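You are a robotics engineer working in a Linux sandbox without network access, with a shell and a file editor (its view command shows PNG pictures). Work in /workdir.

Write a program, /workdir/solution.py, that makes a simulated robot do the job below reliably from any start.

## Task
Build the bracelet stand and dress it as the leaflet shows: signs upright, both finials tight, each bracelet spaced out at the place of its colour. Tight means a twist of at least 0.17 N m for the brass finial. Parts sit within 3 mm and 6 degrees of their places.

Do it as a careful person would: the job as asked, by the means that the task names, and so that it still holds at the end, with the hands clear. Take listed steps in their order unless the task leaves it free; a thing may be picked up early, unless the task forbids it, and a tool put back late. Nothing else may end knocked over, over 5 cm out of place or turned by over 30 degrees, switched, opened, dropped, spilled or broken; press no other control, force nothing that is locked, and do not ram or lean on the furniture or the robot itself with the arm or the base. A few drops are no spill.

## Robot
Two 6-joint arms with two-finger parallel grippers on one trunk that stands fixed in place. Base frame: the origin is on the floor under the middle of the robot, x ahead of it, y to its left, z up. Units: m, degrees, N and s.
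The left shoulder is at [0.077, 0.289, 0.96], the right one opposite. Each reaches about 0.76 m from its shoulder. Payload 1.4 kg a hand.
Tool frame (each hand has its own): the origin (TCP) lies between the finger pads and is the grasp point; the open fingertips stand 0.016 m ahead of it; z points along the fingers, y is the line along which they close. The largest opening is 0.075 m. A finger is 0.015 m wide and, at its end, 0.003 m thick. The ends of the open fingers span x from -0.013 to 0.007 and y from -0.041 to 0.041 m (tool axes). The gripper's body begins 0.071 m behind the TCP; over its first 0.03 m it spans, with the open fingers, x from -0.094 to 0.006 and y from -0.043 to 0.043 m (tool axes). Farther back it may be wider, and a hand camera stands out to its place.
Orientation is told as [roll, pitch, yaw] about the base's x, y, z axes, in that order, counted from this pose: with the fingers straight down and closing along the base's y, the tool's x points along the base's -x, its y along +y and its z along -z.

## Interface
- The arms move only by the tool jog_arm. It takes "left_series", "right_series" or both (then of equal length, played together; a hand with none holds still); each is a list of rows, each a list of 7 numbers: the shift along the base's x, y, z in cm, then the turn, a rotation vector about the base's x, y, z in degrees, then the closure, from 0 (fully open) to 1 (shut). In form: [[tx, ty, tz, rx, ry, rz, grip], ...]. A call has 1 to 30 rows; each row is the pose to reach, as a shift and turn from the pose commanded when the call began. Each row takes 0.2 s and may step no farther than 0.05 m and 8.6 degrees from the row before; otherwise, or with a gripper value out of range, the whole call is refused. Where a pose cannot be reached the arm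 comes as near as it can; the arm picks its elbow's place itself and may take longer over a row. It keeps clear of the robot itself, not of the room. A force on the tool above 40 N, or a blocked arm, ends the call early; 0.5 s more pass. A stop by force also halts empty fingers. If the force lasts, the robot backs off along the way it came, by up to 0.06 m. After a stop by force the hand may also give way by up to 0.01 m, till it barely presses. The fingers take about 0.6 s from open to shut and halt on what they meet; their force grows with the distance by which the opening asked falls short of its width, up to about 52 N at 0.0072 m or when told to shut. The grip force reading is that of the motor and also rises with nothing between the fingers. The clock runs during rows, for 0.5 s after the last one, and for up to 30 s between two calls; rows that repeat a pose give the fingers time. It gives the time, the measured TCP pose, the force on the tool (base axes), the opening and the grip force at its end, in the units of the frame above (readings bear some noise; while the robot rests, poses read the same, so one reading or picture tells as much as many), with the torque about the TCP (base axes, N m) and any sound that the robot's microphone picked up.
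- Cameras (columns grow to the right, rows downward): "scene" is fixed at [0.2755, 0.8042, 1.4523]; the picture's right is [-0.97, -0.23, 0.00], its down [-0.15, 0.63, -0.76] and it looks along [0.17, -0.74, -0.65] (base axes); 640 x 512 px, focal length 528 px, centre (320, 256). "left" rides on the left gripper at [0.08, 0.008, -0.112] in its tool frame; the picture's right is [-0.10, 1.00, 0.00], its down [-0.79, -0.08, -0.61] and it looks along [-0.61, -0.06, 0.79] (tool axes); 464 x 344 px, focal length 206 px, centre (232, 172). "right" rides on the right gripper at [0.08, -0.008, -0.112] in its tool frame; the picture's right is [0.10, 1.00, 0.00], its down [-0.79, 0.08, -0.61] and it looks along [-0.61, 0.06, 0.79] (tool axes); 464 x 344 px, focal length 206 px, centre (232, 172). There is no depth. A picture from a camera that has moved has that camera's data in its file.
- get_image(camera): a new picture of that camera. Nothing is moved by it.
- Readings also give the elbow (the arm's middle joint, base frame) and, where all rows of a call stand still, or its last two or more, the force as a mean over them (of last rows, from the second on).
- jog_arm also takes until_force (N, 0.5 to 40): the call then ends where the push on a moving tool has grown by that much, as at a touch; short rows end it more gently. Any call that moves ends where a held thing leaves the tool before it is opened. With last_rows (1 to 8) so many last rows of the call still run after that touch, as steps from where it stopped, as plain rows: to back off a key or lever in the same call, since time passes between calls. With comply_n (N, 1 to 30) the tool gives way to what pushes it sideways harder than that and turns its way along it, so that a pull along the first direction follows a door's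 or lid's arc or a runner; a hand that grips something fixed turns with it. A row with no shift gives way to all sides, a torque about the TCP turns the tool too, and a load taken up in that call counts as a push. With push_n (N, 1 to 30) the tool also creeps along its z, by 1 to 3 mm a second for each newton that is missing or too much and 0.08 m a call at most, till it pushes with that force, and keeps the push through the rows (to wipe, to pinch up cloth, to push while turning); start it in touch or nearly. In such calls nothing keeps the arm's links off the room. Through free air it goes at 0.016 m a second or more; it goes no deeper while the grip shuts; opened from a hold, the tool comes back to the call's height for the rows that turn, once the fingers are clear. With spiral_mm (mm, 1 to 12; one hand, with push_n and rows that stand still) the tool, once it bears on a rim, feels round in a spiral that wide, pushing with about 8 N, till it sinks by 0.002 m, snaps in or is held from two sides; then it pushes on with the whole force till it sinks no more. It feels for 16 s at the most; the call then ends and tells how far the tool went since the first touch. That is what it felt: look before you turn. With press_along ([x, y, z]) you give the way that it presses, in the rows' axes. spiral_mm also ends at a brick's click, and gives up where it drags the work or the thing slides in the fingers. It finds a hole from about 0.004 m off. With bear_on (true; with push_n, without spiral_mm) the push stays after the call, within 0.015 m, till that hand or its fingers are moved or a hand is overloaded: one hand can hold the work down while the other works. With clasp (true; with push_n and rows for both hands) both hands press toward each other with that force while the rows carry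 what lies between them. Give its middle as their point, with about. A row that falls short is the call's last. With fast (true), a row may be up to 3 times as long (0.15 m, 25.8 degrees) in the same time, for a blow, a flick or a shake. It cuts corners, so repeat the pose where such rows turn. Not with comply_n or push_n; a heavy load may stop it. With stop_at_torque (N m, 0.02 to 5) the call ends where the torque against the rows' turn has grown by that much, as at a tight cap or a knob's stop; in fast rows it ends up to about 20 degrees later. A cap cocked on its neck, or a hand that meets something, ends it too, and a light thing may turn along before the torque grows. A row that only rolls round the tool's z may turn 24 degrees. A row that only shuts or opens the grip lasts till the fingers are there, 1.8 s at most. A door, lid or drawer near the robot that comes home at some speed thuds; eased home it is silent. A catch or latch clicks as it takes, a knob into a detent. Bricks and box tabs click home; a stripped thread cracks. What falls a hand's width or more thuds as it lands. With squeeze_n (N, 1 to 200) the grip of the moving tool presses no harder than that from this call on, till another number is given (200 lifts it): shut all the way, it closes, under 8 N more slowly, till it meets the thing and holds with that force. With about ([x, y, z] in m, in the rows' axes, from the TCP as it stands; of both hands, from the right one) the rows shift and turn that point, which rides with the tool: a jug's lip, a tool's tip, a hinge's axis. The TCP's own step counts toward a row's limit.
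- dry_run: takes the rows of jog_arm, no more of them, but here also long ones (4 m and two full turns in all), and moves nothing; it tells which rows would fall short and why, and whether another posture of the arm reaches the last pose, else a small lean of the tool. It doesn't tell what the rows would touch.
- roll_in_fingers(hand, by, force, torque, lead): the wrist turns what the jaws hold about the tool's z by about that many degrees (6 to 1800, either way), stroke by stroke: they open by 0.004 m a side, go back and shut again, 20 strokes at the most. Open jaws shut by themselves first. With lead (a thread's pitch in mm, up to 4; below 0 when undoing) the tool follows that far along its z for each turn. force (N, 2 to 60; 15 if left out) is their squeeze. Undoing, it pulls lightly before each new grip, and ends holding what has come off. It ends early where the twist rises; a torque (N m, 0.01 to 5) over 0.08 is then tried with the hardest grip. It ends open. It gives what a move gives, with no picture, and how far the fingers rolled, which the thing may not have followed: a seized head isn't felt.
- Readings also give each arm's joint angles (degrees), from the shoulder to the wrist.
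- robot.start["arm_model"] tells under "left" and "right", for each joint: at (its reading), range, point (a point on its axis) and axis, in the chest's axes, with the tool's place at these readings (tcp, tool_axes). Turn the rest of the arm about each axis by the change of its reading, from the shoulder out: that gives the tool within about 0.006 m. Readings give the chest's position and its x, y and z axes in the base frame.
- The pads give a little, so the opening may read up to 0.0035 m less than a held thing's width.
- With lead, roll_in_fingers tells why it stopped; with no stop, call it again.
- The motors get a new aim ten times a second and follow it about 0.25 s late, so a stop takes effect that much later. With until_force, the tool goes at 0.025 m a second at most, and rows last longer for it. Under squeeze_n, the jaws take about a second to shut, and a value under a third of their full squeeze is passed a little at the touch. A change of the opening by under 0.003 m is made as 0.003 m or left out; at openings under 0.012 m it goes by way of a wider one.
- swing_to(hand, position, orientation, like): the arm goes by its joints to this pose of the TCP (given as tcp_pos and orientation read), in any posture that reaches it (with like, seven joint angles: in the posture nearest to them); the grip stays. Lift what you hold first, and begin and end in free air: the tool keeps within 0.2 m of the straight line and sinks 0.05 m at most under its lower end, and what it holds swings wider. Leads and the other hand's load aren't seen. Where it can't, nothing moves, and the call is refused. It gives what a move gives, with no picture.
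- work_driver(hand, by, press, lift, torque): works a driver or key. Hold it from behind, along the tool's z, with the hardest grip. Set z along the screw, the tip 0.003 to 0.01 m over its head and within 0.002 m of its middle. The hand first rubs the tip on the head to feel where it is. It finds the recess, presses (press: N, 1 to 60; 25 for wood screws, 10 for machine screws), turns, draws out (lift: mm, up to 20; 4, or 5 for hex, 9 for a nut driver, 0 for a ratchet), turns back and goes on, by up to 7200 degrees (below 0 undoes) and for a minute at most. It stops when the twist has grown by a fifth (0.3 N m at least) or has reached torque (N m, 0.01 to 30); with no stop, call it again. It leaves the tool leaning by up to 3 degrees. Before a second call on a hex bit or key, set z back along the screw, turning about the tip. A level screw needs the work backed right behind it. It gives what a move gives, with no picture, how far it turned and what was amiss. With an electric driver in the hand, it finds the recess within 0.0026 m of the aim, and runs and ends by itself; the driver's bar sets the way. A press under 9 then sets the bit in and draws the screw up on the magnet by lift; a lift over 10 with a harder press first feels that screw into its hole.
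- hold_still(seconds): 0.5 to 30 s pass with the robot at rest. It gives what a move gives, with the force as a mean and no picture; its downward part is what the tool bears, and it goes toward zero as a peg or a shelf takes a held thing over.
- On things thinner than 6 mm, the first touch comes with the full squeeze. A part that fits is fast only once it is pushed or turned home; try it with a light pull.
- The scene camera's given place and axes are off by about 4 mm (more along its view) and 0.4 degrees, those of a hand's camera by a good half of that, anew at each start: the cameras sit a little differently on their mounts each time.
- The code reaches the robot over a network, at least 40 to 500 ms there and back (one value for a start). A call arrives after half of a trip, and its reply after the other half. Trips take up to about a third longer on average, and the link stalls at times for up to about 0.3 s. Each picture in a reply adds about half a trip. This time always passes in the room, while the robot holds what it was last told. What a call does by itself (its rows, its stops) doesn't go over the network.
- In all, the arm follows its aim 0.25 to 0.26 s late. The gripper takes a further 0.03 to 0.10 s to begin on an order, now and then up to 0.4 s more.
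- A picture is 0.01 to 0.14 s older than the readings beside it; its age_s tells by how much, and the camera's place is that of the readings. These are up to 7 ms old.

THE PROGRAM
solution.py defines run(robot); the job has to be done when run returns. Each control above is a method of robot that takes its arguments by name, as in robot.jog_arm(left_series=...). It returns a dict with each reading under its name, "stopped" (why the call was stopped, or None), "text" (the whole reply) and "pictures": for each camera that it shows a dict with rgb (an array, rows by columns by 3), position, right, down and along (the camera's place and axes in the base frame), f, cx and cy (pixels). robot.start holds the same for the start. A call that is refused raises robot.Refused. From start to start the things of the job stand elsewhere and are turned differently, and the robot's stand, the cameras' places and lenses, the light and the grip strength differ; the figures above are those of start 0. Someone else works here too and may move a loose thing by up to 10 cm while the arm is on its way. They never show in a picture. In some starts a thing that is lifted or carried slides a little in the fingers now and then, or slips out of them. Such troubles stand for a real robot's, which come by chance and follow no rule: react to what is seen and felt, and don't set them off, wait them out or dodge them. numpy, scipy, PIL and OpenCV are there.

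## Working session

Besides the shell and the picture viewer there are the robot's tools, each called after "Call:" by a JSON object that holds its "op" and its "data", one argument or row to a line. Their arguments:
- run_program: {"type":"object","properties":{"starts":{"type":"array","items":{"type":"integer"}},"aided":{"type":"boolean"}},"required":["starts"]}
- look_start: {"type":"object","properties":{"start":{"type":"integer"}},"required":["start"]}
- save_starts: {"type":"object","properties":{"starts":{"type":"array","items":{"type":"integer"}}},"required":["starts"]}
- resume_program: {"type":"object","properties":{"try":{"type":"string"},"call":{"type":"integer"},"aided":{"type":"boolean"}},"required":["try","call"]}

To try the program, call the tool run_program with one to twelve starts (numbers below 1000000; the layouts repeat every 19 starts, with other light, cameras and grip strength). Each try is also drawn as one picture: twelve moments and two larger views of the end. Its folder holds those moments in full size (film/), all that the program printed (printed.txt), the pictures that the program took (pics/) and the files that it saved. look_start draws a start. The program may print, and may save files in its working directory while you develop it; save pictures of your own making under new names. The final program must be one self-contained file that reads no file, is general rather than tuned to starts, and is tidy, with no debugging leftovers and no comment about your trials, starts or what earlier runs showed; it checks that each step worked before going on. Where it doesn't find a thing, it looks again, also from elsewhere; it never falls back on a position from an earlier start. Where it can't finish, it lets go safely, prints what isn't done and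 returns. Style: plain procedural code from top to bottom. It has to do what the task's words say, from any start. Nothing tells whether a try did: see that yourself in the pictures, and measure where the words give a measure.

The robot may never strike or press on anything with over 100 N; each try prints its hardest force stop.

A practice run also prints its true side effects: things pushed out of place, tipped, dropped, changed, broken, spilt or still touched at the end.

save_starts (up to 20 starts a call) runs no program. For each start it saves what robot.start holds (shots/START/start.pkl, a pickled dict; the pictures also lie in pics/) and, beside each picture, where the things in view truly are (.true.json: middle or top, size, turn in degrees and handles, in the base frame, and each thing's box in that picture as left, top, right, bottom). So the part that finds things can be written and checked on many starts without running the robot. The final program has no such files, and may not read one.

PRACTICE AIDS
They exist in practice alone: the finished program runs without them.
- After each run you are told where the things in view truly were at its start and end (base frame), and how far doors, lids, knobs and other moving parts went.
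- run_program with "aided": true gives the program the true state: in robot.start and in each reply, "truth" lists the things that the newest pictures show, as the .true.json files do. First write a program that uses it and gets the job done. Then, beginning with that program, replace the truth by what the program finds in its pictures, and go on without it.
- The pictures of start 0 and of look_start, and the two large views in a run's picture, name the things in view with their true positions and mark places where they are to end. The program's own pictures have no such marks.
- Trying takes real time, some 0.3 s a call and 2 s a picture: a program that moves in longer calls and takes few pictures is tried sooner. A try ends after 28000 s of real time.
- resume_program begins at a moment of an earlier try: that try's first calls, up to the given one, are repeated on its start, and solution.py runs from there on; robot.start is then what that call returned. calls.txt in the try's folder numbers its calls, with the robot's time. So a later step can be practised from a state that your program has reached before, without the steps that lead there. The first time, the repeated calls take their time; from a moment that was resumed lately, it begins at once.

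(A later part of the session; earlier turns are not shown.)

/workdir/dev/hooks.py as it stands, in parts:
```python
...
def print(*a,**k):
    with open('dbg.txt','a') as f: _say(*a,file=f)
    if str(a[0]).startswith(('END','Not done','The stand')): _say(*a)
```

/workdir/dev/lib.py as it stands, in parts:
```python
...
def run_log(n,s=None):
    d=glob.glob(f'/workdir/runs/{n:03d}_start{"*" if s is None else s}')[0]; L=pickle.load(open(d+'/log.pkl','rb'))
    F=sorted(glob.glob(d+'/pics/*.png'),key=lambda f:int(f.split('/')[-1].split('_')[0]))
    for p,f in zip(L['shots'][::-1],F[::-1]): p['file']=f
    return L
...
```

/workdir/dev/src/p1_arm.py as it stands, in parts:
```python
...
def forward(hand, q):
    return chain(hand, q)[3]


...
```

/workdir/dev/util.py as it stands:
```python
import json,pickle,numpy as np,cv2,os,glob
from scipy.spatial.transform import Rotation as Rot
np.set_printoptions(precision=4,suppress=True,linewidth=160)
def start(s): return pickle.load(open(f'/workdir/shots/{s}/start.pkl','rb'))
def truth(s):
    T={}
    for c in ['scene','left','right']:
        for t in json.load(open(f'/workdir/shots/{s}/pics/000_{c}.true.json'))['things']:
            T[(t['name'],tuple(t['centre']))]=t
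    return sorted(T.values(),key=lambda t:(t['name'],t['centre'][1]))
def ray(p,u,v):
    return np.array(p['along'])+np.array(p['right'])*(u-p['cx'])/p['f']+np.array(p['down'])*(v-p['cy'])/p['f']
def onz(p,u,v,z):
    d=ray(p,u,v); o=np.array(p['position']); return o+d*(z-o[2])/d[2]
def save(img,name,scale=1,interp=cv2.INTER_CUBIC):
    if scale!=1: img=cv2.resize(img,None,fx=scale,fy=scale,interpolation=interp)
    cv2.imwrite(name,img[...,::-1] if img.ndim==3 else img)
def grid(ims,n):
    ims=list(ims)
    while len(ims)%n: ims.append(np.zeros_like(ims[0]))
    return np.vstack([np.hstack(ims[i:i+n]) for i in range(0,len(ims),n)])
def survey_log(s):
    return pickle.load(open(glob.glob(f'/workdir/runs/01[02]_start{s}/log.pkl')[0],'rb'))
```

View /workdir/runs/062_start73/film.png

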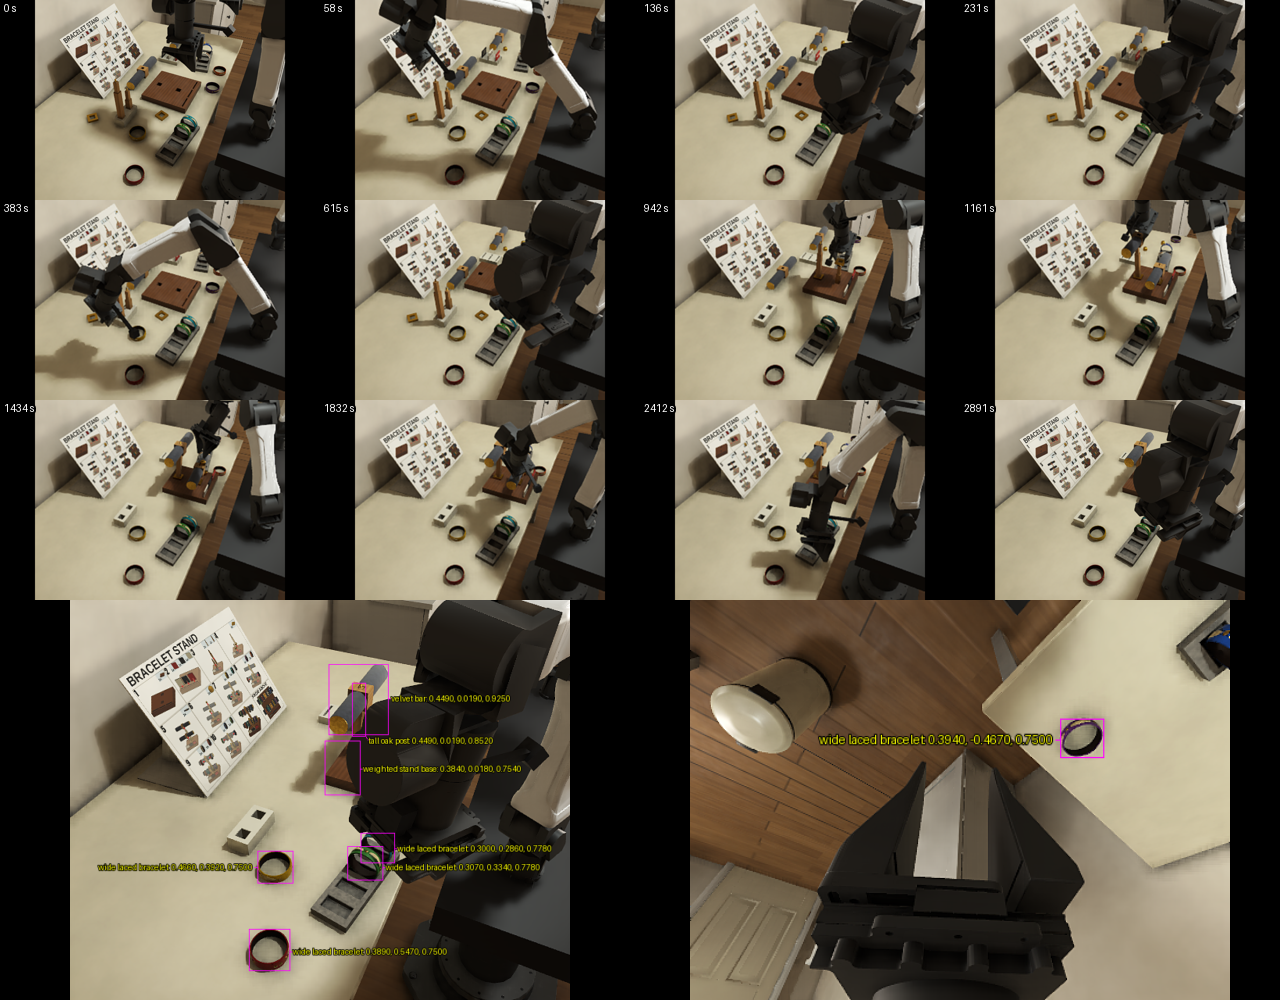

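```bash
cd /workdir/runs/062_start73; grep -n "  at \|take \|park \|push \|^[a-z]\|down " dbg.txt | head -60 | cut -c1-150; ls film; cd /workdir/dev; export OMP_NUM_THREADS=1 OPENBLAS_NUM_THREADS=1; python - <<'E'
from lib import *
L=run_log(62,73)
print([(i,p['cam'][0]) for i,p in enumerate(L['shots']) if 85<i<130])
for i in range(360,402):
    c=L['calls'][i]
    if c[0]!='pic': print(i,c[0],c[2]['right_width'],c[2]['right_tcp_pos'],c[2]['right_wrist_force'],c[2]['right_joint angles'],c[2].get('stopped'), [k for k in c[2] if 'sound' in k or 'reach' in k])
E
```

```text
5:  at [0.3 0.3 -1.7 -0.0 0.1 0.1] left 0.0635 20 20
10:  take black sign ('right', 5) [0.590 -0.152 0.773] tool z [0.342 0.003 -0.940]
13:  at [-1.0 1.0 -3.0 -0.1 0.4 0.1]
29:  take red sign ('right', 6) [0.509 -0.154 0.773] tool z [0.499 0.001 -0.866]
32:  at [-0.0 1.3 -0.7 0.2 -0.2 0.1]
48:  take cream sign ('right', 6) [0.549 -0.153 0.773] tool z [0.499 -0.008 -0.866]
51:  at [0.1 1.0 0.2 0.1 -0.2 -0.1]
69:  park purple bracelet right 12 lying [0.383 -0.475]
70:  take purple bracelet ('right', 12) [0.273 -0.003 0.750] tool z [0.000 0.000 -1.000]
73:  at [0.5 -0.1 -0.6 -0.2 -0.0 -0.0]
77:  down [-0.9 0.7 -2.0 0.1 0.2 0.1]
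79:  at [-0.1 0.1 -3.9 -0.2 0.2 0.0] right 0.0635 21 21
84:  take tall post ('left', 5) [0.550 0.352 0.746] tool z [0.340 -0.009 -0.940]
87:  at [0.2 -0.0 0.5 0.2 -0.2 -0.2]
103:  take short post ('left', 4) [0.549 0.292 0.746] tool z [0.171 -0.004 -0.985]
106:  at [1.2 -0.3 0.4 0.1 -0.3 -0.2]
122:  take collar 2 ('left', 10) [0.672 0.385 0.744] tool z [0.576 -0.505 -0.643]
125:  at [1.5 0.1 0.6 -0.0 -0.0 0.0]
143:  take collar 1 ('left', 6) [0.419 0.256 0.744] tool z [0.163 0.471 -0.867]
146:  at [-0.6 0.0 0.9 0.1 0.4 -0.2]
186:  take bar 1 ('right', 6) [0.586 -0.380 0.763] tool z [0.031 -0.502 -0.864]
189:  at [6.4 -1.3 9.6 0.1 -1.3 -0.1]
217:  park bar 2 left 49 upright [0.583 0.475]
218:  take bar 2 ('left', 49) [0.622 0.034 0.763] tool z [0.312 -0.422 -0.851]
221:  at [3.3 -3.1 1.1 -0.3 -0.6 -0.1]
225:  down [2.0 -0.6 1.6 -0.1 0.1 -0.1]
227:  take bar 2 ('left', 6) [0.585 0.474 0.763] tool z [0.433 -0.250 -0.866]
230:  at [1.5 -0.4 0.2 0.0 -0.0 -0.0]
258:  take finial 1 ('right', 4) [0.513 -0.290 0.751] tool z [0.173 -0.015 -0.985]
261:  at [-10.7 0.8 -3.7 -1.8 1.4 0.6]
280:finial: it isn't between the fingers
288:  take finial 2 ('right', 4) [0.439 -0.400 0.751] tool z [0.166 -0.050 -0.985]
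291:  at [-0.4 0.3 -3.7 -1.9 -0.5 0.8]
309:finial: it isn't between the fingers
315:finial: the finial 1 is out of reach
320:finial: the finial 1 is out of reach
325:finial: the finial 1 is out of reach
330:finial: the finial 1 is out of reach
335:finial: the finial 1 is out of reach
342:finial: the finial 1 is out of reach
347:finial: the finial 1 is out of reach
352:finial: the finial 1 is out of reach
365:finial: the finial 1 is out of reach
380:finial: the finial 1 is out of reach
387:finial: the finial 1 is out of reach
392:finial: the finial 1 is out of reach
407:finial: the finial 1 is out of reach
412:finial: the finial 1 is out of reach
00_0s.png
01_58s.png
02_136s.png
03_231s.png
04_383s.png
05_615s.png
06_942s.png
07_1161s.png
08_1434s.png
09_1832s.png
10_2412s.png
11_2891s.png
[(86, 'l'), (87, 'l'), (88, 'l'), (89, 'l'), (90, 'l'), (91, 'l'), (92, 'l'), (93, 'l'), (94, 'l'), (95, 'l'), (96, 'l'), (97, 'l'), (98, 'l'), (99, 'l'), (100, 'l'), (101, 'l'), (102, 'l'), (103, 'l'), (104, 'l'), (105, 'l'), (106, 'l'), (107, 'r'), (108, 'r'), (109, 'r'), (110, 'r'), (111, 'r'), (112, 'r'), (113, 'l'), (114, 'l'), (115, 'l'), (116, 'l'), (117, 'l'), (118, 'l'), (119, 'l'), (120, 'l'), (121, 'l'), (122, 'l'), (123, 'r'), (124, 'r'), (125, 'r'), (126, 'r'), (127, 'r'), (128, 'r'), (129, 'l')]
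360 jog_arm 0.075 [0.1697, -0.5211, 1.0515] [0.3, -0.2, -0.6] [-63.0, -3.2, 0.0, 90.4, 82.6, 88.8, -7.9] None []
361 jog_arm 0.075 [0.1697, -0.5211, 1.0515] [-0.5, -0.3, -0.2] [-63.0, -3.2, 0.0, 90.4, 82.6, 88.8, -7.9] None []
362 jog_arm 0.075 [0.1697, -0.5211, 1.0515] [-0.6, 0.2, -0.3] [-63.0, -3.2, 0.0, 90.4, 82.6, 88.8, -7.9] None []
363 jog_arm 0.075 [0.1697, -0.5211, 1.0515] [-1.2, -0.1, 0.3] [-63.0, -3.2, 0.0, 90.4, 82.6, 88.8, -7.9] None []
364 jog_arm 0.075 [0.1697, -0.5211, 1.0515] [0.6, -0.5, 0.5] [-63.0, -3.2, 0.0, 90.4, 82.6, 88.8, -7.9] None []
366 jog_arm 0.075 [0.1697, -0.5211, 1.0515] [-0.5, 0.7, 0.1] [-63.0, -3.2, 0.0, 90.4, 82.6, 88.8, -7.9] None []
367 jog_arm 0.075 [0.1697, -0.5211, 1.0515] [0.4, -0.3, -0.2] [-63.0, -3.2, 0.0, 90.4, 82.6, 88.8, -7.9] None []
368 jog_arm 0.066 [0.1701, -0.5209, 1.0515] [-0.1, -0.6, 0.4] [-62.9, -3.2, 0.0, 90.4, 82.6, 88.9, -7.9] None []
369 jog_arm 0.066 [0.5967, -0.3328, 0.8275] [0.1, 0.5, -2.1] [1.2, 71.2, 0.0, 27.4, 77.2, 119.6, 86.6] None []
371 jog_arm 0.066 [0.5986, -0.3566, 0.7838] [0.6, -1.0, -3.4] [-1.4, 74.5, 0.0, 30.9, 70.3, 119.4, 83.5] None []
373 jog_arm 0.066 [0.6111, -0.3724, 0.7893] [5.4, -0.1, 1.4] [-3.1, 72.7, 0.0, 33.4, 65.3, 119.1, 81.8] None []
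374 jog_arm 0.0457 [0.6074, -0.3731, 0.7858] [4.5, -0.6, 1.1] [-3.2, 72.8, 0.0, 33.9, 65.5, 119.1, 81.8] None []
375 jog_arm 0.0457 [0.6057, -0.372, 0.8133] [-32.3, 0.6, -6.4] [-3.1, 73.8, 0.0, 25.6, 73.5, 119.1, 81.8] None []
377 jog_arm 0.0457 [0.4857, -0.1761, 0.9484] [11.2, 2.9, 1.5] [16.1, 39.3, 0.0, 58.1, 71.3, 93.1, 13.3] None []
378 jog_arm 0.0457 [0.3425, -0.0748, 1.0586] [7.5, 2.9, 3.4] [33.1, 8.0, 0.0, 79.3, 71.4, 66.8, -50.4] None []
379 jog_arm 0.0457 [0.3435, 0.0231, 0.9243] [3.9, 1.9, 7.2] [44.8, 17.8, 0.0, 99.6, 34.8, 70.1, -40.9] None []
381 jog_arm 0.0457 [0.3449, 0.0249, 0.9227] [-1.1, -3.5, 11.4] [44.8, 17.0, 0.0, 101.5, 31.8, 69.9, -40.8] None []
382 jog_arm 0.0457 [0.3586, 0.0441, 0.9095] [-2.4, -2.9, 2.9] [44.8, 31.0, 0.0, 81.9, 47.4, 68.6, -41.0] None []
383 jog_arm 0.0457 [0.3584, 0.0446, 0.9086] [0.7, -0.7, 8.8] [44.9, 31.2, 0.0, 81.9, 47.3, 68.5, -41.0] None []
384 jog_arm 0.0457 [0.3473, 0.0353, 0.9086] [-1.2, -2.6, 7.8] [44.9, 27.1, 0.0, 88.2, 44.2, 68.4, -40.9] None []
385 jog_arm 0.0457 [0.3463, 0.0293, 0.9111] [-0.2, -0.6, 8.5] [42.5, 21.7, 0.0, 97.6, 34.8, 63.0, -41.6] None []
386 jog_arm 0.0457 [0.3474, 0.0364, 0.9127] [2.2, 0.8, 13.1] [45.3, 18.2, 0.0, 103.4, 26.3, 69.2, -40.5] None []
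387 jog_arm 0.0457 [0.3461, 0.0393, 0.9155] [2.5, -0.7, 10.6] [46.7, 15.4, 0.0, 108.1, 20.1, 72.0, -40.0] None []
388 jog_arm 0.0457 [0.3428, 0.0347, 0.9157] [0.2, -1.0, -0.4] [46.8, 15.5, 0.0, 106.9, 23.2, 72.3, -40.0] None []
389 jog_arm 0.0457 [0.3427, 0.0284, 0.9135] [-0.9, -0.8, -1.1] [45.3, 18.6, 0.0, 101.3, 31.5, 70.0, -40.8] None []
391 jog_arm 0.0457 [0.3498, 0.033, 0.913] [3.6, 2.9, 8.1] [44.3, 17.8, 0.0, 104.2, 25.8, 67.8, -41.2] None []
392 jog_arm 0.0457 [0.3378, 0.0411, 0.906] [-0.4, -0.3, 2.1] [51.6, 18.1, 0.0, 104.5, 25.7, 82.3, -40.1] None []
393 jog_arm 0.0457 [0.3379, 0.0421, 0.9041] [-0.2, -0.7, 7.2] [51.6, 18.2, 0.0, 104.9, 24.9, 82.2, -40.2] None []
394 jog_arm 0.0457 [0.3465, 0.0331, 0.9027] [0.3, 2.5, 8.7] [49.1, 18.1, 0.0, 105.2, 25.1, 79.5, -41.9] None []
395 jog_arm 0.0457 [0.3457, 0.0238, 0.9034] [-2.1, -1.5, 7.4] [45.9, 13.1, 0.0, 114.4, 15.1, 73.2, -42.5] None []
396 jog_arm 0.0457 [0.3452, 0.0237, 0.8876] [-2.4, -2.6, 0.9] [44.0, 18.7, 0.0, 108.4, 22.3, 68.1, -41.9] None []
397 jog_arm 0.0457 [0.3446, 0.0299, 0.8663] [1.0, -2.2, 13.5] [44.2, 21.4, 0.0, 110.3, 17.1, 67.0, -41.5] None []
398 jog_arm 0.0457 [0.3422, 0.0317, 0.868] [3.2, -2.3, 12.5] [44.9, 19.6, 0.0, 113.7, 12.6, 68.2, -40.4] None []
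399 jog_arm 0.0617 [0.3401, 0.033, 0.8549] [2.3, -0.6, 2.4] [45.8, 20.8, 0.0, 115.2, 9.8, 69.6, -40.2] None []
400 jog_arm 0.0617 [0.3368, 0.0011, 0.8983] [2.7, 2.2, 1.6] [43.5, 9.8, 0.0, 119.4, 14.9, 70.4, -42.9] None []
```

```bash
cd /workdir/runs/062_start73; ls pics | sed -n '1,3p;105,112p'; python - <<'E'
from PIL import Image
import glob
fs=sorted(glob.glob('pics/*.png'))
print(len(fs), fs[:4], fs[108:114])
ims=[Image.open(f'film/{n}').convert('RGB') for n in ('06_942s.png','07_1161s.png','08_1434s.png','09_1832s.png')]
W=Image.new('RGB',(1280,1024))
for k,im in enumerate(ims): W.paste(im,(640*(k%2),512*(k//2)))
W.save('/tmp/o.png')
E
```

```text
000_left.json
000_left.png
000_right.json
139_right.json
139_right.png
142_right.json
142_right.png
144_right.json
144_right.png
146_right.json
146_right.png
296 ['pics/000_left.png', 'pics/000_right.png', 'pics/000_scene.png', 'pics/007_left.png'] ['pics/378_left.png', 'pics/381_left.png', 'pics/393_left.png', 'pics/405_left.png', 'pics/416_left.png', 'pics/422_right.png']
```

View /tmp/o.png

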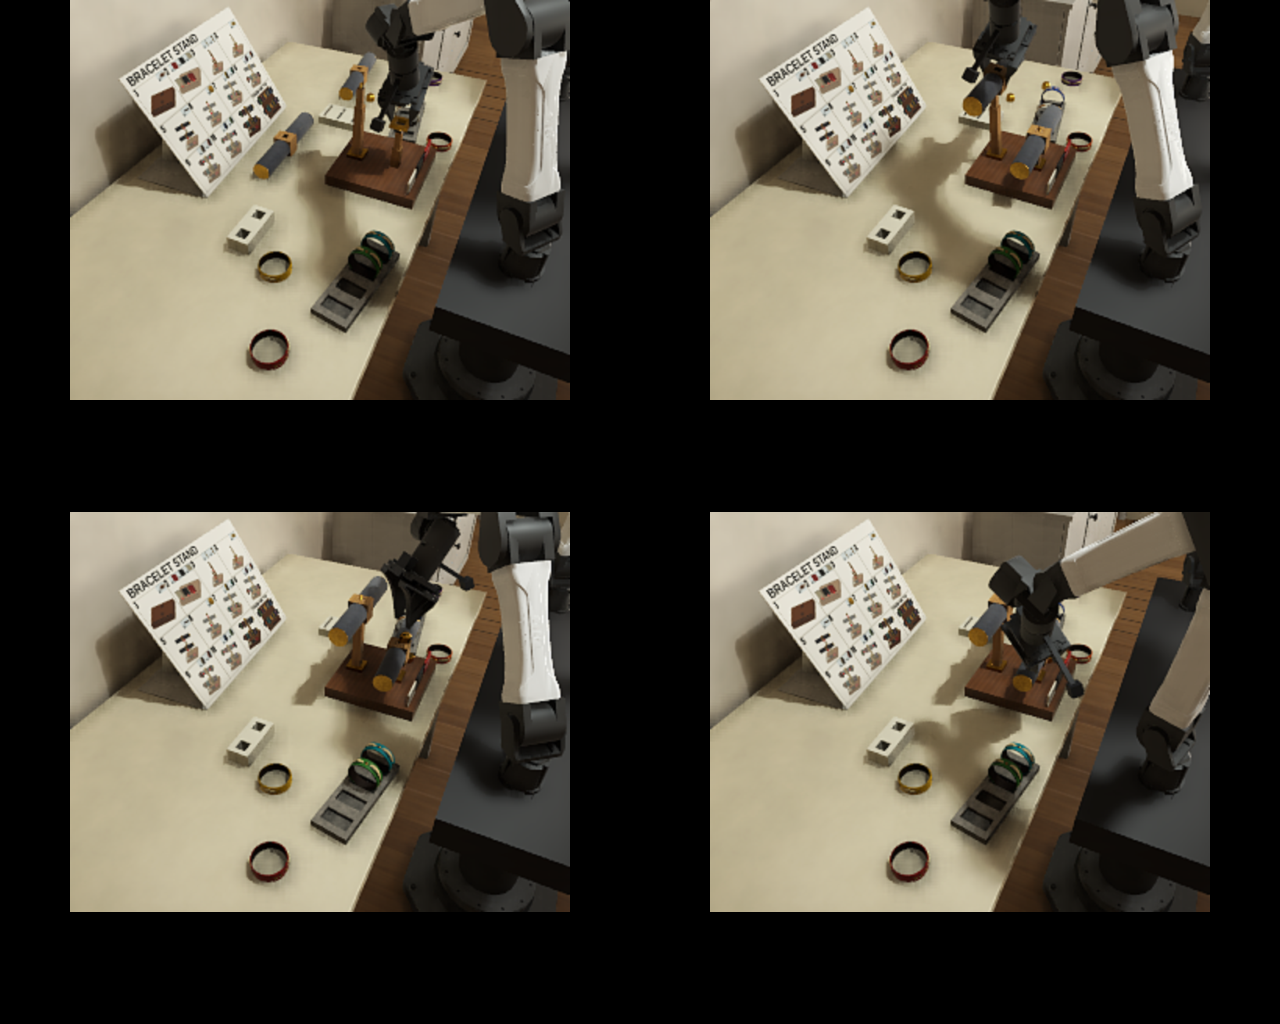

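```bash
cd /workdir/dev; export OMP_NUM_THREADS=1 OPENBLAS_NUM_THREADS=1; python - <<'E'
from lib import *
np.set_printoptions(precision=1,suppress=True,linewidth=200)
L=run_log(62,73)
calls=[(i,c) for i,c in enumerate(L['calls']) if c[0]!='pic']
for (i,c),(j,n) in zip(calls,calls[1:]):
    if 200<i<500 and not np.allclose(c[4]['right'],n[4]['right']):
        q=np.delete(c[2]['right_joint angles'],2); a=n[4]['right']
        if i<260 or 366<i<405 or i>454: print(i,c[0],q-a,(np.array(c[2]['right_tcp_pos'])-forward('right',a)[:3,3])*1000, a)
for i in (369,371,373): print(L['calls'][i][2]['text'][:900])
E
```

```text
203 jog_arm [ 0.1  0.1  0.3 -0.3 -0.1  0.2] [-1.5  0.7 -2. ] [20.9 32.2 92.9 22.7 99.6 18.7]
205 jog_arm [-0.   0.2  0.3 -0.2 -0.2  0.1] [-0.9 -0.3 -2.6] [19.7 39.3 90.3 18.  99.1 17.7]
207 jog_arm [ 0.1  0.1  0.3 -0.3 -0.   0.3] [-1.7  0.5 -2.2] [19.2 43.9 88.3 15.3 98.8 17.2]
209 jog_arm [-0.   0.6  0.1  0.3  0.2 -0. ] [-2.2 -1.5 -5.7] [19.4 39.9 85.2 22.1 98.9 17.4]
211 jog_arm [-0.1  0.3 -0.   0.2  0.2 -0.1] [ 0.5 -1.9 -2.5] [ 55.2  43.9  77.4  36.1 111.9  50.3]
213 jog_arm [-0.1  0.3  0.1  0.1 -0.3 -0.1] [-0.4 -1.8 -3.8] [ 62.   45.1  81.5  31.1 129.5  52. ]
214 jog_arm [-0.2 -0.9 -0.3 -1.   0.9  0.1] [ 6.8  4.8 11.8] [ 62.   46.5  82.4  31.4 128.3  51.8]
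215 jog_arm [-0.5 -0.1 -0.4 -0.1  3.5 -0.1] [12.7 -5.9  7.3] [ 63.1  47.   81.3  30.7 126.   52.8]
216 jog_arm [-0.9  0.3  0.1  1.3  2.6 -0.6] [  8.9 -15.2  -2. ] [ 58.1  53.5  63.6  46.  113.5  51.8]
217 jog_arm [-0.1 -0.3 -0.2 -2.5  0.5  0.3] [8.4 8.5 5.8] [ 55.2  46.6  80.1  34.3 111.   49.9]
218 jog_arm [-0.1 -1.4 -1.2 -1.6  0.5  0.2] [11.7 13.2 18.8] [ 55.1  48.6  81.6  32.1 111.   50.1]
219 jog_arm [-0.   0.2 -0.1  0.1  0.1  0. ] [-0.6 -0.6 -1.5] [ 55.   46.9  80.4  30.4 111.6  50.3]
221 jog_arm [-0.   0.3  0.2 -0.  -0.4 -0.1] [-1.9 -0.6 -4.2] [ 54.8  41.7  72.7  43.1 111.6  50.2]
224 jog_arm [-0.1  0.1  0.6  0.  -0.2 -0.1] [-1.8 -3.8 -2.8] [ 56.1  36.1  90.2  49.5  88.3 -10.6]
226 jog_arm [-0.1  0.4 -0.1  0.3  0.2  0.1] [ 0.  -2.3 -2. ] [ 56.2  40.6  93.4  41.8  88.3 -10.5]
228 jog_arm [-0.   0.3 -0.1  0.2  0.2  0. ] [-0.3 -1.6 -1.8] [ 56.2  44.2  94.4  37.2  88.2 -10.4]
230 jog_arm [-0.   0.3  0.2 -0.1 -0.2 -0.2] [-1.1 -0.5 -2.7] [ 55.9  39.6  92.1  44.2  88.3 -10.5]
232 jog_arm [-0.   1.5  0.3 -0.6 -0.4  0.1] [ -1.2   1.3 -10.8] [  1.4  31.5  87.1  58.2  90.1 -12.4]
233 jog_arm [ 0.   0.4  0.1  0.2  0.3 -0.9] [-2.7 -0.3 -2.2] [-26.5  38.8  93.9  44.3  89.9 -12.1]
235 jog_arm [ 0.1  0.1  0.1  0.4  0.  -0.1] [-2.4  1.4 -0.9] [-26.7  44.   96.2  36.9  89.9 -12.1]
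236 jog_arm [ 0.   0.2  0.1  0.  -0.  -0. ] [-1.5  0.8 -1.6] [-26.6  43.9  96.2  37.3  89.9 -12.2]
238 jog_arm [-0.1  0.3  0.3 -0.3  0.1  0. ] [-1.2  0.2 -3.3] [-26.3  36.   91.7  49.6  90.  -12.1]
240 jog_arm [-0.2 -0.9  0.4 -0.7  0.5  0.9] [ 3.1 -0.6  5. ] [ 27.7  48.6  68.2  60.9  88.  -35.8]
241 jog_arm [-0.1  0.4 -0.1  0.2 -0.1 -0. ] [-0.6 -1.5 -3.3] [ 47.6  57.   55.3  63.6  88.4 -43.9]
243 jog_arm [ 0.   0.7 -0.4  0.3  0.   0.1] [-0.7 -0.6 -3.7] [ 47.4  58.4  59.   58.3  88.4 -43.9]
244 jog_arm [ 0.   0.8 -0.5  0.5  0.1  0. ] [-1.2 -1.3 -4.6] [ 47.6  59.6  60.1  56.   88.3 -43.9]
246 jog_arm [-1.4 -0.9 -1.1 -5.8  3.9 -2.1] [39.9 13.1  7.8] [ 52.9  52.9  77.   53.9  83.7 -37.6]
247 jog_arm [-1.5 -1.3 -0.3 -6.   4.2 -2.1] [37.  13.7  6.6] [ 57.8  46.4  88.9  47.7  83.3 -32.3]
248 jog_arm [-0.3  0.2  0.2 -0.4  0.5 -0.1] [ 2.5 -1.8 -1.8] [ 56.4  44.9  88.4  41.8  87.5 -34.4]
250 jog_arm [-0.   0.4  0.2 -0.1 -0.1  0.1] [-0.8 -1.3 -3.2] [ 56.2  40.7  85.8  48.1  87.8 -34.7]
252 jog_arm [ 0.   1.7 -1.  -1.  -0.1 -1.3] [ 9.  -2.5 -5.6] [-11.9  13.4  88.2  70.8  89.  -18.7]
253 jog_arm [-0.   0.3  0.3 -0.   0.7 -0.3] [-2.4 -0.7 -2.2] [-63.   -3.4  90.4  82.6  88.6  -7.8]
369 jog_arm [-0.1  2.9 -2.7  0.9 -0.1 -0.1] [ -0.3  -0.5 -14.1] [  1.3  68.3  30.1  76.3 119.7  86.7]
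371 jog_arm [-0.   2.1  0.7 -0.1 -0.1  0.1] [ -8.3   0.6 -22. ] [ -1.4  72.4  30.2  70.4 119.5  83.4]
373 jog_arm [-0.2  0.4 -2.4  1.1 -0.3 -0.1] [ 4.8 -0.8  7.3] [ -2.9  72.3  35.8  64.2 119.4  81.9]
375 jog_arm [-0.1 -0.2  4.  -2.6 -0.2  0. ] [ -3.1  -0.  -16.1] [ -3.   74.   21.6  76.1 119.3  81.8]
377 jog_arm [ 0.8 -1.4 10.6 -6.   3.4  1.7] [ -9.   -5.  -36.2] [15.3 40.7 47.5 77.3 89.7 11.6]
378 jog_arm [ 1.2 -4.2 12.1 -8.8  3.8  2.6] [ -3.3  -4.3 -31.1] [ 31.9  12.2  67.2  80.2  63.  -53. ]
379 jog_arm [ 1.4 -2.1  6.2 -5.5  3.2  1.3] [ -6.5  -3.7 -13.5] [ 43.4  19.9  93.4  40.3  66.9 -42.2]
381 jog_arm [ 1.3 -4.   5.5 -4.8  2.9  1.1] [-5.8 -3.2  2.7] [ 43.5  21.   96.   36.6  67.  -41.9]
382 jog_arm [ 1.2 -3.9  8.5 -9.3  1.4  1. ] [-3.3  4.7 -7.9] [ 43.6  34.9  73.4  56.7  67.2 -42. ]
383 jog_arm [ 1.2 -4.7  7.  -8.8  0.7  1.1] [-0.6  9.2  5.4] [ 43.7  35.9  74.9  56.1  67.8 -42.1]
384 jog_arm [  1.2  -5.    6.3 -13.2   0.7   0.6] [14.8 24.5 10.7] [ 43.7  32.1  81.9  57.4  67.7 -41.5]
385 jog_arm [  1.5  -4.7   5.6 -13.8   2.4   0.6] [19.8 23.5 13.5] [ 41.   26.4  92.   48.6  60.6 -42.2]
386 jog_arm [  1.7  -4.1   4.2 -10.5   1.6   1.2] [ 9.7 21.4 19. ] [ 43.6  22.3  99.2  36.8  67.6 -41.7]
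387 jog_arm [ 1.4 -2.6  4.9 -6.3  2.9  0.5] [-2.1  1.7 -0.3] [ 45.3  18.  103.2  26.4  69.1 -40.5]
388 jog_arm [ 1.7 -1.1  7.4 -8.2  3.3  0.6] [ -6.4  -1.6 -23.7] [ 45.1  16.6  99.5  31.4  69.  -40.6]
389 jog_arm [ 1.8 -1.5  8.1 -8.9  2.9  1.2] [ -7.3   0.9 -24.4] [ 43.5  20.1  93.2  40.4  67.1 -42. ]
391 jog_arm [ 1.8 -1.7  5.1 -7.5  3.1  1.2] [-1.   6.8 -7. ] [ 42.5  19.5  99.1  33.3  64.7 -42.4]
392 jog_arm [ 1.8 -1.2  6.3 -8.3  4.3  0.2] [  0.    1.7 -13.7] [ 49.8  19.3  98.2  34.   78.  -40.3]
393 jog_arm [ 1.9 -2.2  5.3 -9.2  4.1  0. ] [5.  9.9 0.3] [ 49.7  20.4  99.6  34.1  78.1 -40.2]
394 jog_arm [ 2.6 -2.3  5.2 -9.3 -0.5  1.3] [-8.6 22.8  0.6] [ 46.5  20.4 100.   34.4  80.  -43.2]
395 jog_arm [ 2.6 -2.2  5.8 -8.4 -0.9  1.8] [-17.   16.9  -3.4] [ 43.3  15.3 108.6  23.5  74.1 -44.3]
396 jog_arm [  1.9  -2.5   7.1 -10.5   1.9   1. ] [-3.   9.7 -7.5] [ 42.1  21.2 101.3  32.8  66.2 -42.9]
397 jog_arm [ 1.5 -3.2  3.6 -8.4  1.1  0.7] [ 5.6 17.3 14.8] [ 42.7  24.6 106.7  25.5  65.9 -42.2]
398 jog_arm [ 0.7 -1.6  3.5 -4.5  1.3  1.1] [-3.3  0.5 -1.2] [ 44.2  21.2 110.2  17.1  66.9 -41.5]
400 jog_arm [ 2.1 -0.3  6.1 -8.4  3.   1.3] [ -6.3   4.2 -19.2] [ 41.4  10.1 113.3  23.3  67.4 -44.2]
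402 jog_arm [ 1.4 -0.9  8.6 -7.3  2.  -1.2] [ -5.    2.7 -34.7] [-19.2  -1.1 101.4  57.4  81.4 -22.5]
403 jog_arm [-0.  -2.2  7.6 -4.9  2.3 -1.4] [ -9.6   1.7 -23.4] [-63.   -3.4  90.4  82.6  88.6  -7.8]
456 jog_arm [ 0.8  0.9  4.6 -4.5  1.4 -0.2] [ -9.9   2.  -25.4] [ 1.9 42.4 79.2 44.6 90.3  6.1]
458 jog_arm [ 1.   1.6  3.2 -3.7  1.9 -0.1] [ -9.9   2.3 -25.2] [ 1.6 47.6 80.1 38.5 90.3  6. ]
460 jog_arm [ 1.  -0.3  2.   0.1  1.7 -0.1] [-12.8   2.5  -6.1] [ 1.5 51.5 79.7 35.  90.3  6. ]
462 jog_arm [ 0.7  1.6  3.8 -3.9  2.4  0. ] [-11.3  -2.6 -26.8] [ 2.4 46.9 79.2 41.1 91.2  6. ]
464 jog_arm [ 1.7 -1.5  9.1 -7.2  3.4  2.1] [ -2.6   1.5 -30.5] [39.3 16.5 71.2 77.4 87.1 -8.8]
465 jog_arm [ 2.2 -0.7  5.9 -3.8  2.2  1.3] [-15.8  -2.7 -20.5] [ 48.2  32.4  79.   54.6  86.4 -11.9]
467 jog_arm [ 2.2 -1.2  5.2 -2.6  1.7  1.1] [-18.1  -2.4 -15. ] [ 48.1  33.7  78.3  54.5  86.9 -12.2]
468 jog_arm [ 2.2 -1.7  5.8 -2.8  1.6  0.6] [-16.2  -1.8 -10.8] [ 53.8  44.9  61.1  70.  100.1  -7.9]
469 jog_arm [ 2.3 -2.5  4.4 -1.5  2.1  0.5] [-14.9  -0.7   1. ] [53.7 45.8 62.6 68.6 99.5 -7.8]
470 jog_arm [ 2.9 -3.3  5.1 -4.   0.5  0.9] [-17.3  11.8   1.4] [ 52.2  43.9  66.3  68.3 100.9  -9.1]
471 jog_arm [ 1.9 -1.1  2.7 -2.2  2.6  0.2] [-5.9  2.5 -2.1] [ 55.1  40.4  71.2  64.2 101.4  -8.2]
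473 jog_arm [ 1.6 -0.6  4.4 -4.   2.1  0.3] [ -6.4   0.8 -12.8] [ 56.8  38.6  71.8  64.3 104.   -8.1]
475 jog_arm [ 1.9 -2.1  2.4 -2.   4.   0.2] [-1.4  1.9  7.9] [ 56.9  40.2  74.3  61.8 103.   -7.9]
476 jog_arm [ 1.9 -0.5  2.2 -1.7  4.1  0.2] [-2.5 -0.3 -1.8] [ 58.7  37.8  76.5  59.7 107.   -7.8]
478 jog_arm [ 1.3 -0.1  6.6 -5.2  2.3  0.2] [ -5.7  -4.5 -24.6] [ 60.3  31.6  73.5  68.2 110.9  -7.7]
479 jog_arm [ 1.2 -0.9  6.8 -6.3  3.5 -1.1] [ -1.9  -5.2 -24.1] [-34.9   3.5  89.   79.   93.4  -7.8]
480 jog_arm [ 0.2 -1.8  7.4 -4.9  2.3 -1.9] [ -9.2   1.2 -24.2] [-63.   -3.4  90.4  82.6  88.6  -7.8]
time_s: 993.2
left_tcp_pos: [0.1698, 0.5194, 1.0513]
left_orientation: [-0.1, -10.1, 55.0]
left_wrist_force: [0.9, 0.3, 0.8]
left_torque: [-0.01, 0.04, -0.01]
left_width: 0.0551
left_grasp_force: 0.0
left_joint angles: [-63.0, -3.3, 0.0, 90.5, 82.9, 88.5, -7.9]
left_elbow: [0.0619, 0.3039, 1.2242]
right_tcp_pos: [0.5967, -0.3328, 0.8275]
right_orientation: [2.8, -29.7, -87.2]
right_wrist_force: [0.1, 0.5, -2.1]
right_torque: [0.05, -0.07, 0.01]
right_width: 0.066
right_grasp_force: 0.0
right_joint angles: [1.2, 71.2, 0.0, 27.4, 77.2, 119.6, 86.6]
right_elbow: [0.3298, -0.294, 1.0452]
right joints allow a turn about the tool's z of: [30.0, 0.0]
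chest position: [-0.0, -0.0001, 0.9601]
chest axes: [[1.0, 0.0, 0.0], [0.0, 1.0, 0.0], [0.0, 0.0, 1.0]]
time_s: 996.2
left_tcp_pos: [0.1698, 0.5194, 1.0513]
left_orientation: [-0.1, -10.1, 55.0]
left_wrist_force: [0.7, -0.1, 0.2]
left_torque: [-0.01, 0.0, -0.01]
left_width: 0.0551
left_grasp_force: 0.1
left_joint angles: [-63.0, -3.3, 0.0, 90.5, 82.8, 88.5, -7.9]
left_elbow: [0.0619, 0.3039, 1.2242]
right_tcp_pos: [0.5986, -0.3566, 0.7838]
right_orientation: [1.4, -29.6, -86.4]
right_wrist_force: [0.6, -1.0, -3.4]
right_torque: [-0.01, -0.03, 0.01]
right_width: 0.066
right_grasp_force: 0.1
right_joint angles: [-1.4, 74.5, 0.0, 30.9, 70.3, 119.4, 83.5]
right_elbow: [0.3338, -0.307, 1.0311]
right joints allow a turn about the tool's z of: [30.0, 0.0]
chest position: [-0.0, -0.0001, 0.9601]
chest axes: [[1.0, 0.0, 0.0], [0.0, 1.0, 0.0], [0.0, 0.0, 1.0]]
time_s: 999.1
left_tcp_pos: [0.1698, 0.5194, 1.0513]
left_orientation: [-0.1, -10.1, 55.0]
left_wrist_force: [0.3, 1.1, 0.3]
left_torque: [0.01, 0.06, 0.01]
left_width: 0.0551
left_grasp_force: 0.1
left_joint angles: [-63.0, -3.3, 0.0, 90.5, 82.8, 88.5, -7.9]
left_elbow: [0.0619, 0.3039, 1.2242]
right_tcp_pos: [0.6111, -0.3724, 0.7893]
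right_orientation: [5.3, -29.8, -88.6]
right_wrist_force: [5.4, -0.1, 1.4]
right_torque: [0.04, 0.08, -0.01]
right_width: 0.066
right_grasp_force: 0.0
right_joint angles: [-3.1, 72.7, 0.0, 33.4, 65.3, 119.1, 81.8]
right_elbow: [0.332, -0.315, 1.0381]
right joints allow a turn about the tool's z of: [30.0, -10.0]
chest position: [-0.0, -0.0001, 0.9601]
chest axes: [[1.0, 0.0, 0.0], [0.0, 1.0, 0.0], [0.0, 0.0, 1.0]]
```

```bash
cd /workdir/dev; export OMP_NUM_THREADS=1 OPENBLAS_NUM_THREADS=1; python - <<'E'
from lib import *
np.set_printoptions(precision=1,suppress=True,linewidth=200)
L=run_log(62,73)
for i in (374,375,377):
    c=L['calls'][i]; print(i,c[1],[k for k in c[2]]); print(c[2]['text']); print(np.array(c[3]))
E
```

```text
374 {'squeeze_n': 200} ['stopped', 'text', 'time_s', 'left_tcp_pos', 'left_orientation', 'left_wrist_force', 'left_mean force', 'left_torque', 'left_width', 'left_grasp_force', 'left_joint angles', 'left_elbow', 'right_tcp_pos', 'right_orientation', 'right_wrist_force', 'right_mean force', 'right_torque', 'right_width', 'right_grasp_force', 'right_joint angles', 'right_elbow', "right joints allow a turn about the tool's z of", 'chest position', 'chest axes']
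time_s: 1000.7
left_tcp_pos: [0.1698, 0.5194, 1.0513]
left_orientation: [-0.1, -10.1, 55.0]
left_wrist_force: [0.5, -0.2, 0.7]
left_mean force: [0.51, 0.75, 0.82]
left_torque: [0.01, 0.03, 0.0]
left_width: 0.0551
left_grasp_force: 0.1
left_joint angles: [-63.0, -3.3, 0.0, 90.5, 82.8, 88.5, -7.9]
left_elbow: [0.0619, 0.3039, 1.2242]
right_tcp_pos: [0.6074, -0.3731, 0.7858]
right_orientation: [4.3, -29.7, -88.1]
right_wrist_force: [4.5, -0.6, 1.1]
right_mean force: [-3.54, 0.23, 0.52]
right_torque: [0.03, 0.14, 0.02]
right_width: 0.0457
right_grasp_force: 54.8
right_joint angles: [-3.2, 72.8, 0.0, 33.9, 65.5, 119.1, 81.8]
right_elbow: [0.332, -0.315, 1.0381]
right joints allow a turn about the tool's z of: [30.0, -10.0]
chest position: [-0.0, -0.0001, 0.9601]
chest axes: [[1.0, 0.0, 0.0], [0.0, 1.0, 0.0], [0.0, 0.0, 1.0]]
[[0. 0. 0. 0. 0. 0. 1.]
 [0. 0. 0. 0. 0. 0. 1.]
 [0. 0. 0. 0. 0. 0. 1.]]
375 {} ['stopped', 'text', 'time_s', 'left_tcp_pos', 'left_orientation', 'left_wrist_force', 'left_torque', 'left_width', 'left_grasp_force', 'left_joint angles', 'left_elbow', 'right_tcp_pos', 'right_orientation', 'right_wrist_force', 'right_torque', 'right_width', 'right_grasp_force', 'right_joint angles', 'right_elbow', "right joints allow a turn about the tool's z of", 'chest position', 'chest axes']
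time_s: 1003.3
left_tcp_pos: [0.1697, 0.5194, 1.0513]
left_orientation: [-0.1, -10.1, 55.0]
left_wrist_force: [0.7, 1.1, 0.9]
left_torque: [-0.03, 0.02, -0.01]
left_width: 0.0551
left_grasp_force: 0.0
left_joint angles: [-63.0, -3.3, 0.0, 90.5, 82.8, 88.5, -7.9]
left_elbow: [0.0619, 0.3039, 1.2242]
right_tcp_pos: [0.6057, -0.372, 0.8133]
right_orientation: [3.6, -29.7, -87.7]
right_wrist_force: [-32.3, 0.6, -6.4]
right_torque: [0.02, -0.39, -0.04]
right_width: 0.0457
right_grasp_force: 55.6
right_joint angles: [-3.1, 73.8, 0.0, 25.6, 73.5, 119.1, 81.8]
right_elbow: [0.3331, -0.3149, 1.033]
right joints allow a turn about the tool's z of: [30.0, 0.0]
chest position: [-0.0, -0.0001, 0.9601]
chest axes: [[1.0, 0.0, 0.0], [0.0, 1.0, 0.0], [0.0, 0.0, 1.0]]
[[ 1.   0.2  3.7 -1.  -2.7  0.5  1. ]
 [-0.2  0.2  1.  -0.8  1.4  0.5  1. ]
 [-0.2  0.2  2.1 -0.8  1.4  0.5  1. ]
 [-0.2  0.2  2.9 -0.8  1.5  0.5  1. ]
 [-0.2  0.2  3.3 -0.8  1.5  0.5  1. ]
 [-0.2  0.2  3.4 -0.8  1.5  0.5  1. ]
 [-0.2  0.2  3.4 -0.8  1.5  0.5  1. ]
 [-0.2  0.2  3.4 -0.8  1.5  0.5  1. ]
 [ 0.2 -0.   4.7  0.1 -0.5  0.1  1. ]]
377 {} ['stopped', 'text', 'time_s', 'left_tcp_pos', 'left_orientation', 'left_wrist_force', 'left_torque', 'left_width', 'left_grasp_force', 'left_joint angles', 'left_elbow', 'right_tcp_pos', 'right_orientation', 'right_wrist_force', 'right_torque', 'right_width', 'right_grasp_force', 'right_joint angles', 'right_elbow', "right joints allow a turn about the tool's z of", 'chest position', 'chest axes']
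time_s: 1009.9
left_tcp_pos: [0.1698, 0.5193, 1.0512]
left_orientation: [-0.1, -10.1, 55.0]
left_wrist_force: [-0.9, -0.8, -0.5]
left_torque: [0.01, -0.01, 0.02]
left_width: 0.0551
left_grasp_force: 0.0
left_joint angles: [-63.0, -3.3, 0.0, 90.5, 82.8, 88.5, -7.9]
left_elbow: [0.0619, 0.3039, 1.2242]
right_tcp_pos: [0.4857, -0.1761, 0.9484]
right_orientation: [-0.3, -11.8, 2.6]
right_wrist_force: [11.2, 2.9, 1.5]
right_torque: [-0.07, 0.03, -0.09]
right_width: 0.0457
right_grasp_force: 54.7
right_joint angles: [16.1, 39.3, 0.0, 58.1, 71.3, 93.1, 13.3]
right_elbow: [0.2401, -0.248, 1.164]
right joints allow a turn about the tool's z of: [110.0, -130.0]
chest position: [-0.0, -0.0001, 0.9601]
chest axes: [[1.0, 0.0, 0.0], [0.0, 1.0, 0.0], [0.0, 0.0, 1.0]]
[[ -0.4   1.    0.2   1.1   1.    2.    1. ]
 [ -0.5   1.5   0.5   1.5   1.6   3.9   1. ]
 [ -0.7   2.4   1.1   2.3   2.5   7.    1. ]
 [ -1.1   3.6   1.9   3.2   3.6  11.1   1. ]
 [ -1.5   5.    2.9   4.3   5.   16.2   1. ]
 [ -2.1   6.6   4.    5.4   6.4  22.    1. ]
 [ -2.8   8.2   5.2   6.5   7.8  28.6   1. ]
 [ -3.2   9.1   5.9   7.1   8.5  32.2   1. ]
 [ -3.6  10.    6.5   7.6   9.2  35.8   1. ]
 [ -4.1  10.8   7.2   8.1   9.9  39.7   1. ]
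 [ -4.6  11.7   7.9   8.6  10.5  43.5   1. ]
 [ -5.1  12.6   8.6   9.1  11.1  47.6   1. ]
 [ -5.6  13.4   9.3   9.4  11.7  51.6   1. ]
 [ -6.2  14.2  10.1   9.8  12.2  55.8   1. ]
 [ -6.8  15.   10.8  10.1  12.7  60.1   1. ]
 [ -7.4  15.8  11.5  10.4  13.1  64.3   1. ]
 [ -8.1  16.6  12.2  10.6  13.4  68.7   1. ]
 [ -8.7  17.4  12.9  10.7  13.7  73.    1. ]
 [ -9.4  18.1  13.6  10.8  13.9  77.4   1. ]
 [-10.1  18.8  14.2  10.8  14.   81.7   1. ]
 [-10.7  19.4  14.9  10.7  14.1  86.    1. ]
 [-11.4  20.1  15.5  10.6  14.1  90.3   1. ]]
```

```bash
cd /workdir/dev; export OMP_NUM_THREADS=1 OPENBLAS_NUM_THREADS=1; python - <<'E'
import glob,pickle,collections,re,numpy as np
keys=collections.Counter(); ex={}
for f in sorted(glob.glob('/workdir/runs/0[56]*_start*/log.pkl')):
    try: L=pickle.load(open(f,'rb'))
    except Exception as e: continue
    for i,c in enumerate(L['calls']):
        if c[0]=='pic': continue
        for line in c[2]['text'].split('\n'):
            k=re.sub(r'[-\d.]+','#',line)
            k=re.sub(r'\[.*\]','[]',k)
            keys[k]+=1; ex.setdefault(k,(f[14:25],i,line))
for k,n in keys.most_common(): print(n,ex[k])
E
```

```text
34176 ('050_start1/', 0, 'time_s: 1805.6')
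34176 ('050_start1/', 0, 'left_tcp_pos: [0.1695, 0.5189, 1.0506]')
34176 ('050_start1/', 0, 'left_orientation: [0.2, -10.1, 54.9]')
34176 ('050_start1/', 0, 'left_wrist_force: [-1.3, 0.2, 0.4]')
34176 ('050_start1/', 0, 'left_torque: [-0.01, 0.01, 0.0]')
34176 ('050_start1/', 0, 'left_width: 0.0617')
34176 ('050_start1/', 0, 'left_grasp_force: 0.0')
34176 ('050_start1/', 0, 'left_joint angles: [-62.8, -3.5, 0.0, 90.9, 82.6, 88.8, -7.8]')
34176 ('050_start1/', 0, 'left_elbow: [0.062, 0.303, 1.2239]')
34176 ('050_start1/', 0, 'right_tcp_pos: [0.3313, 0.0164, 0.8841]')
34176 ('050_start1/', 0, 'right_orientation: [-0.6, -21.7, 104.4]')
34176 ('050_start1/', 0, 'right_wrist_force: [1.5, 1.0, -0.1]')
34176 ('050_start1/', 0, 'right_torque: [-0.05, 0.06, 0.06]')
34176 ('050_start1/', 0, 'right_width: 0.0245')
34176 ('050_start1/', 0, 'right_grasp_force: 13.7')
34176 ('050_start1/', 0, 'right_joint angles: [47.1, 28.1, 0.0, 90.9, 48.4, 72.2, -55.2]')
34176 ('050_start1/', 0, 'right_elbow: [0.158, -0.194, 1.1929]')
34176 ('050_start1/', 0, 'chest position: [0.0003, 0.0001, 0.96]')
34176 ('050_start1/', 0, 'chest axes: [[1.0, 0.0, 0.0], [0.0, 1.0, 0.0], [0.0, 0.0, 1.0]]')
18597 ('051_start1/', 230, "left joints allow a turn about the tool's z of: [70.0, -170.0]")
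15379 ('050_start1/', 0, "right joints allow a turn about the tool's z of: [180.0, -60.0]")
6315 ('050_start1/', 1, 'left_mean force: [0.01, -0.22, 0.01]')
6315 ('050_start1/', 1, 'right_mean force: [1.25, 1.01, 0.04]')
724 ('062_start65', 304, 'stops so far: 1, the hardest at 40 N')
215 ('054_start17', 151, 'stops so far: 1')
16 ('054_start9/', 160, 'stopped in row 14 (left hand): the held thing left the tool; the commanded pose is now the measured one')
10 ('055_start8/', 225, "right hand out of reach, approached as far as the arm can: row 4 (row 4: the arm would meet the robot's body; short by 0.003 m and 0.0 degrees)")
8 ('054_start5/', 658, 'stopped in row 11 (right hand): the held thing left the tool; the commanded pose is now the measured one')
1 ('054_start17', 151, 'stopped in row 17 (right hand): the arm was blocked; the commanded pose is now the measured one')
1 ('055_start8/', 909, 'heard: thud, thud')
1 ('062_start65', 304, 'stopped in row 8 (right hand): the force on the tool passed its limit at 40 N (the readings are from after the stop); the commanded pose is now the measured one')
```

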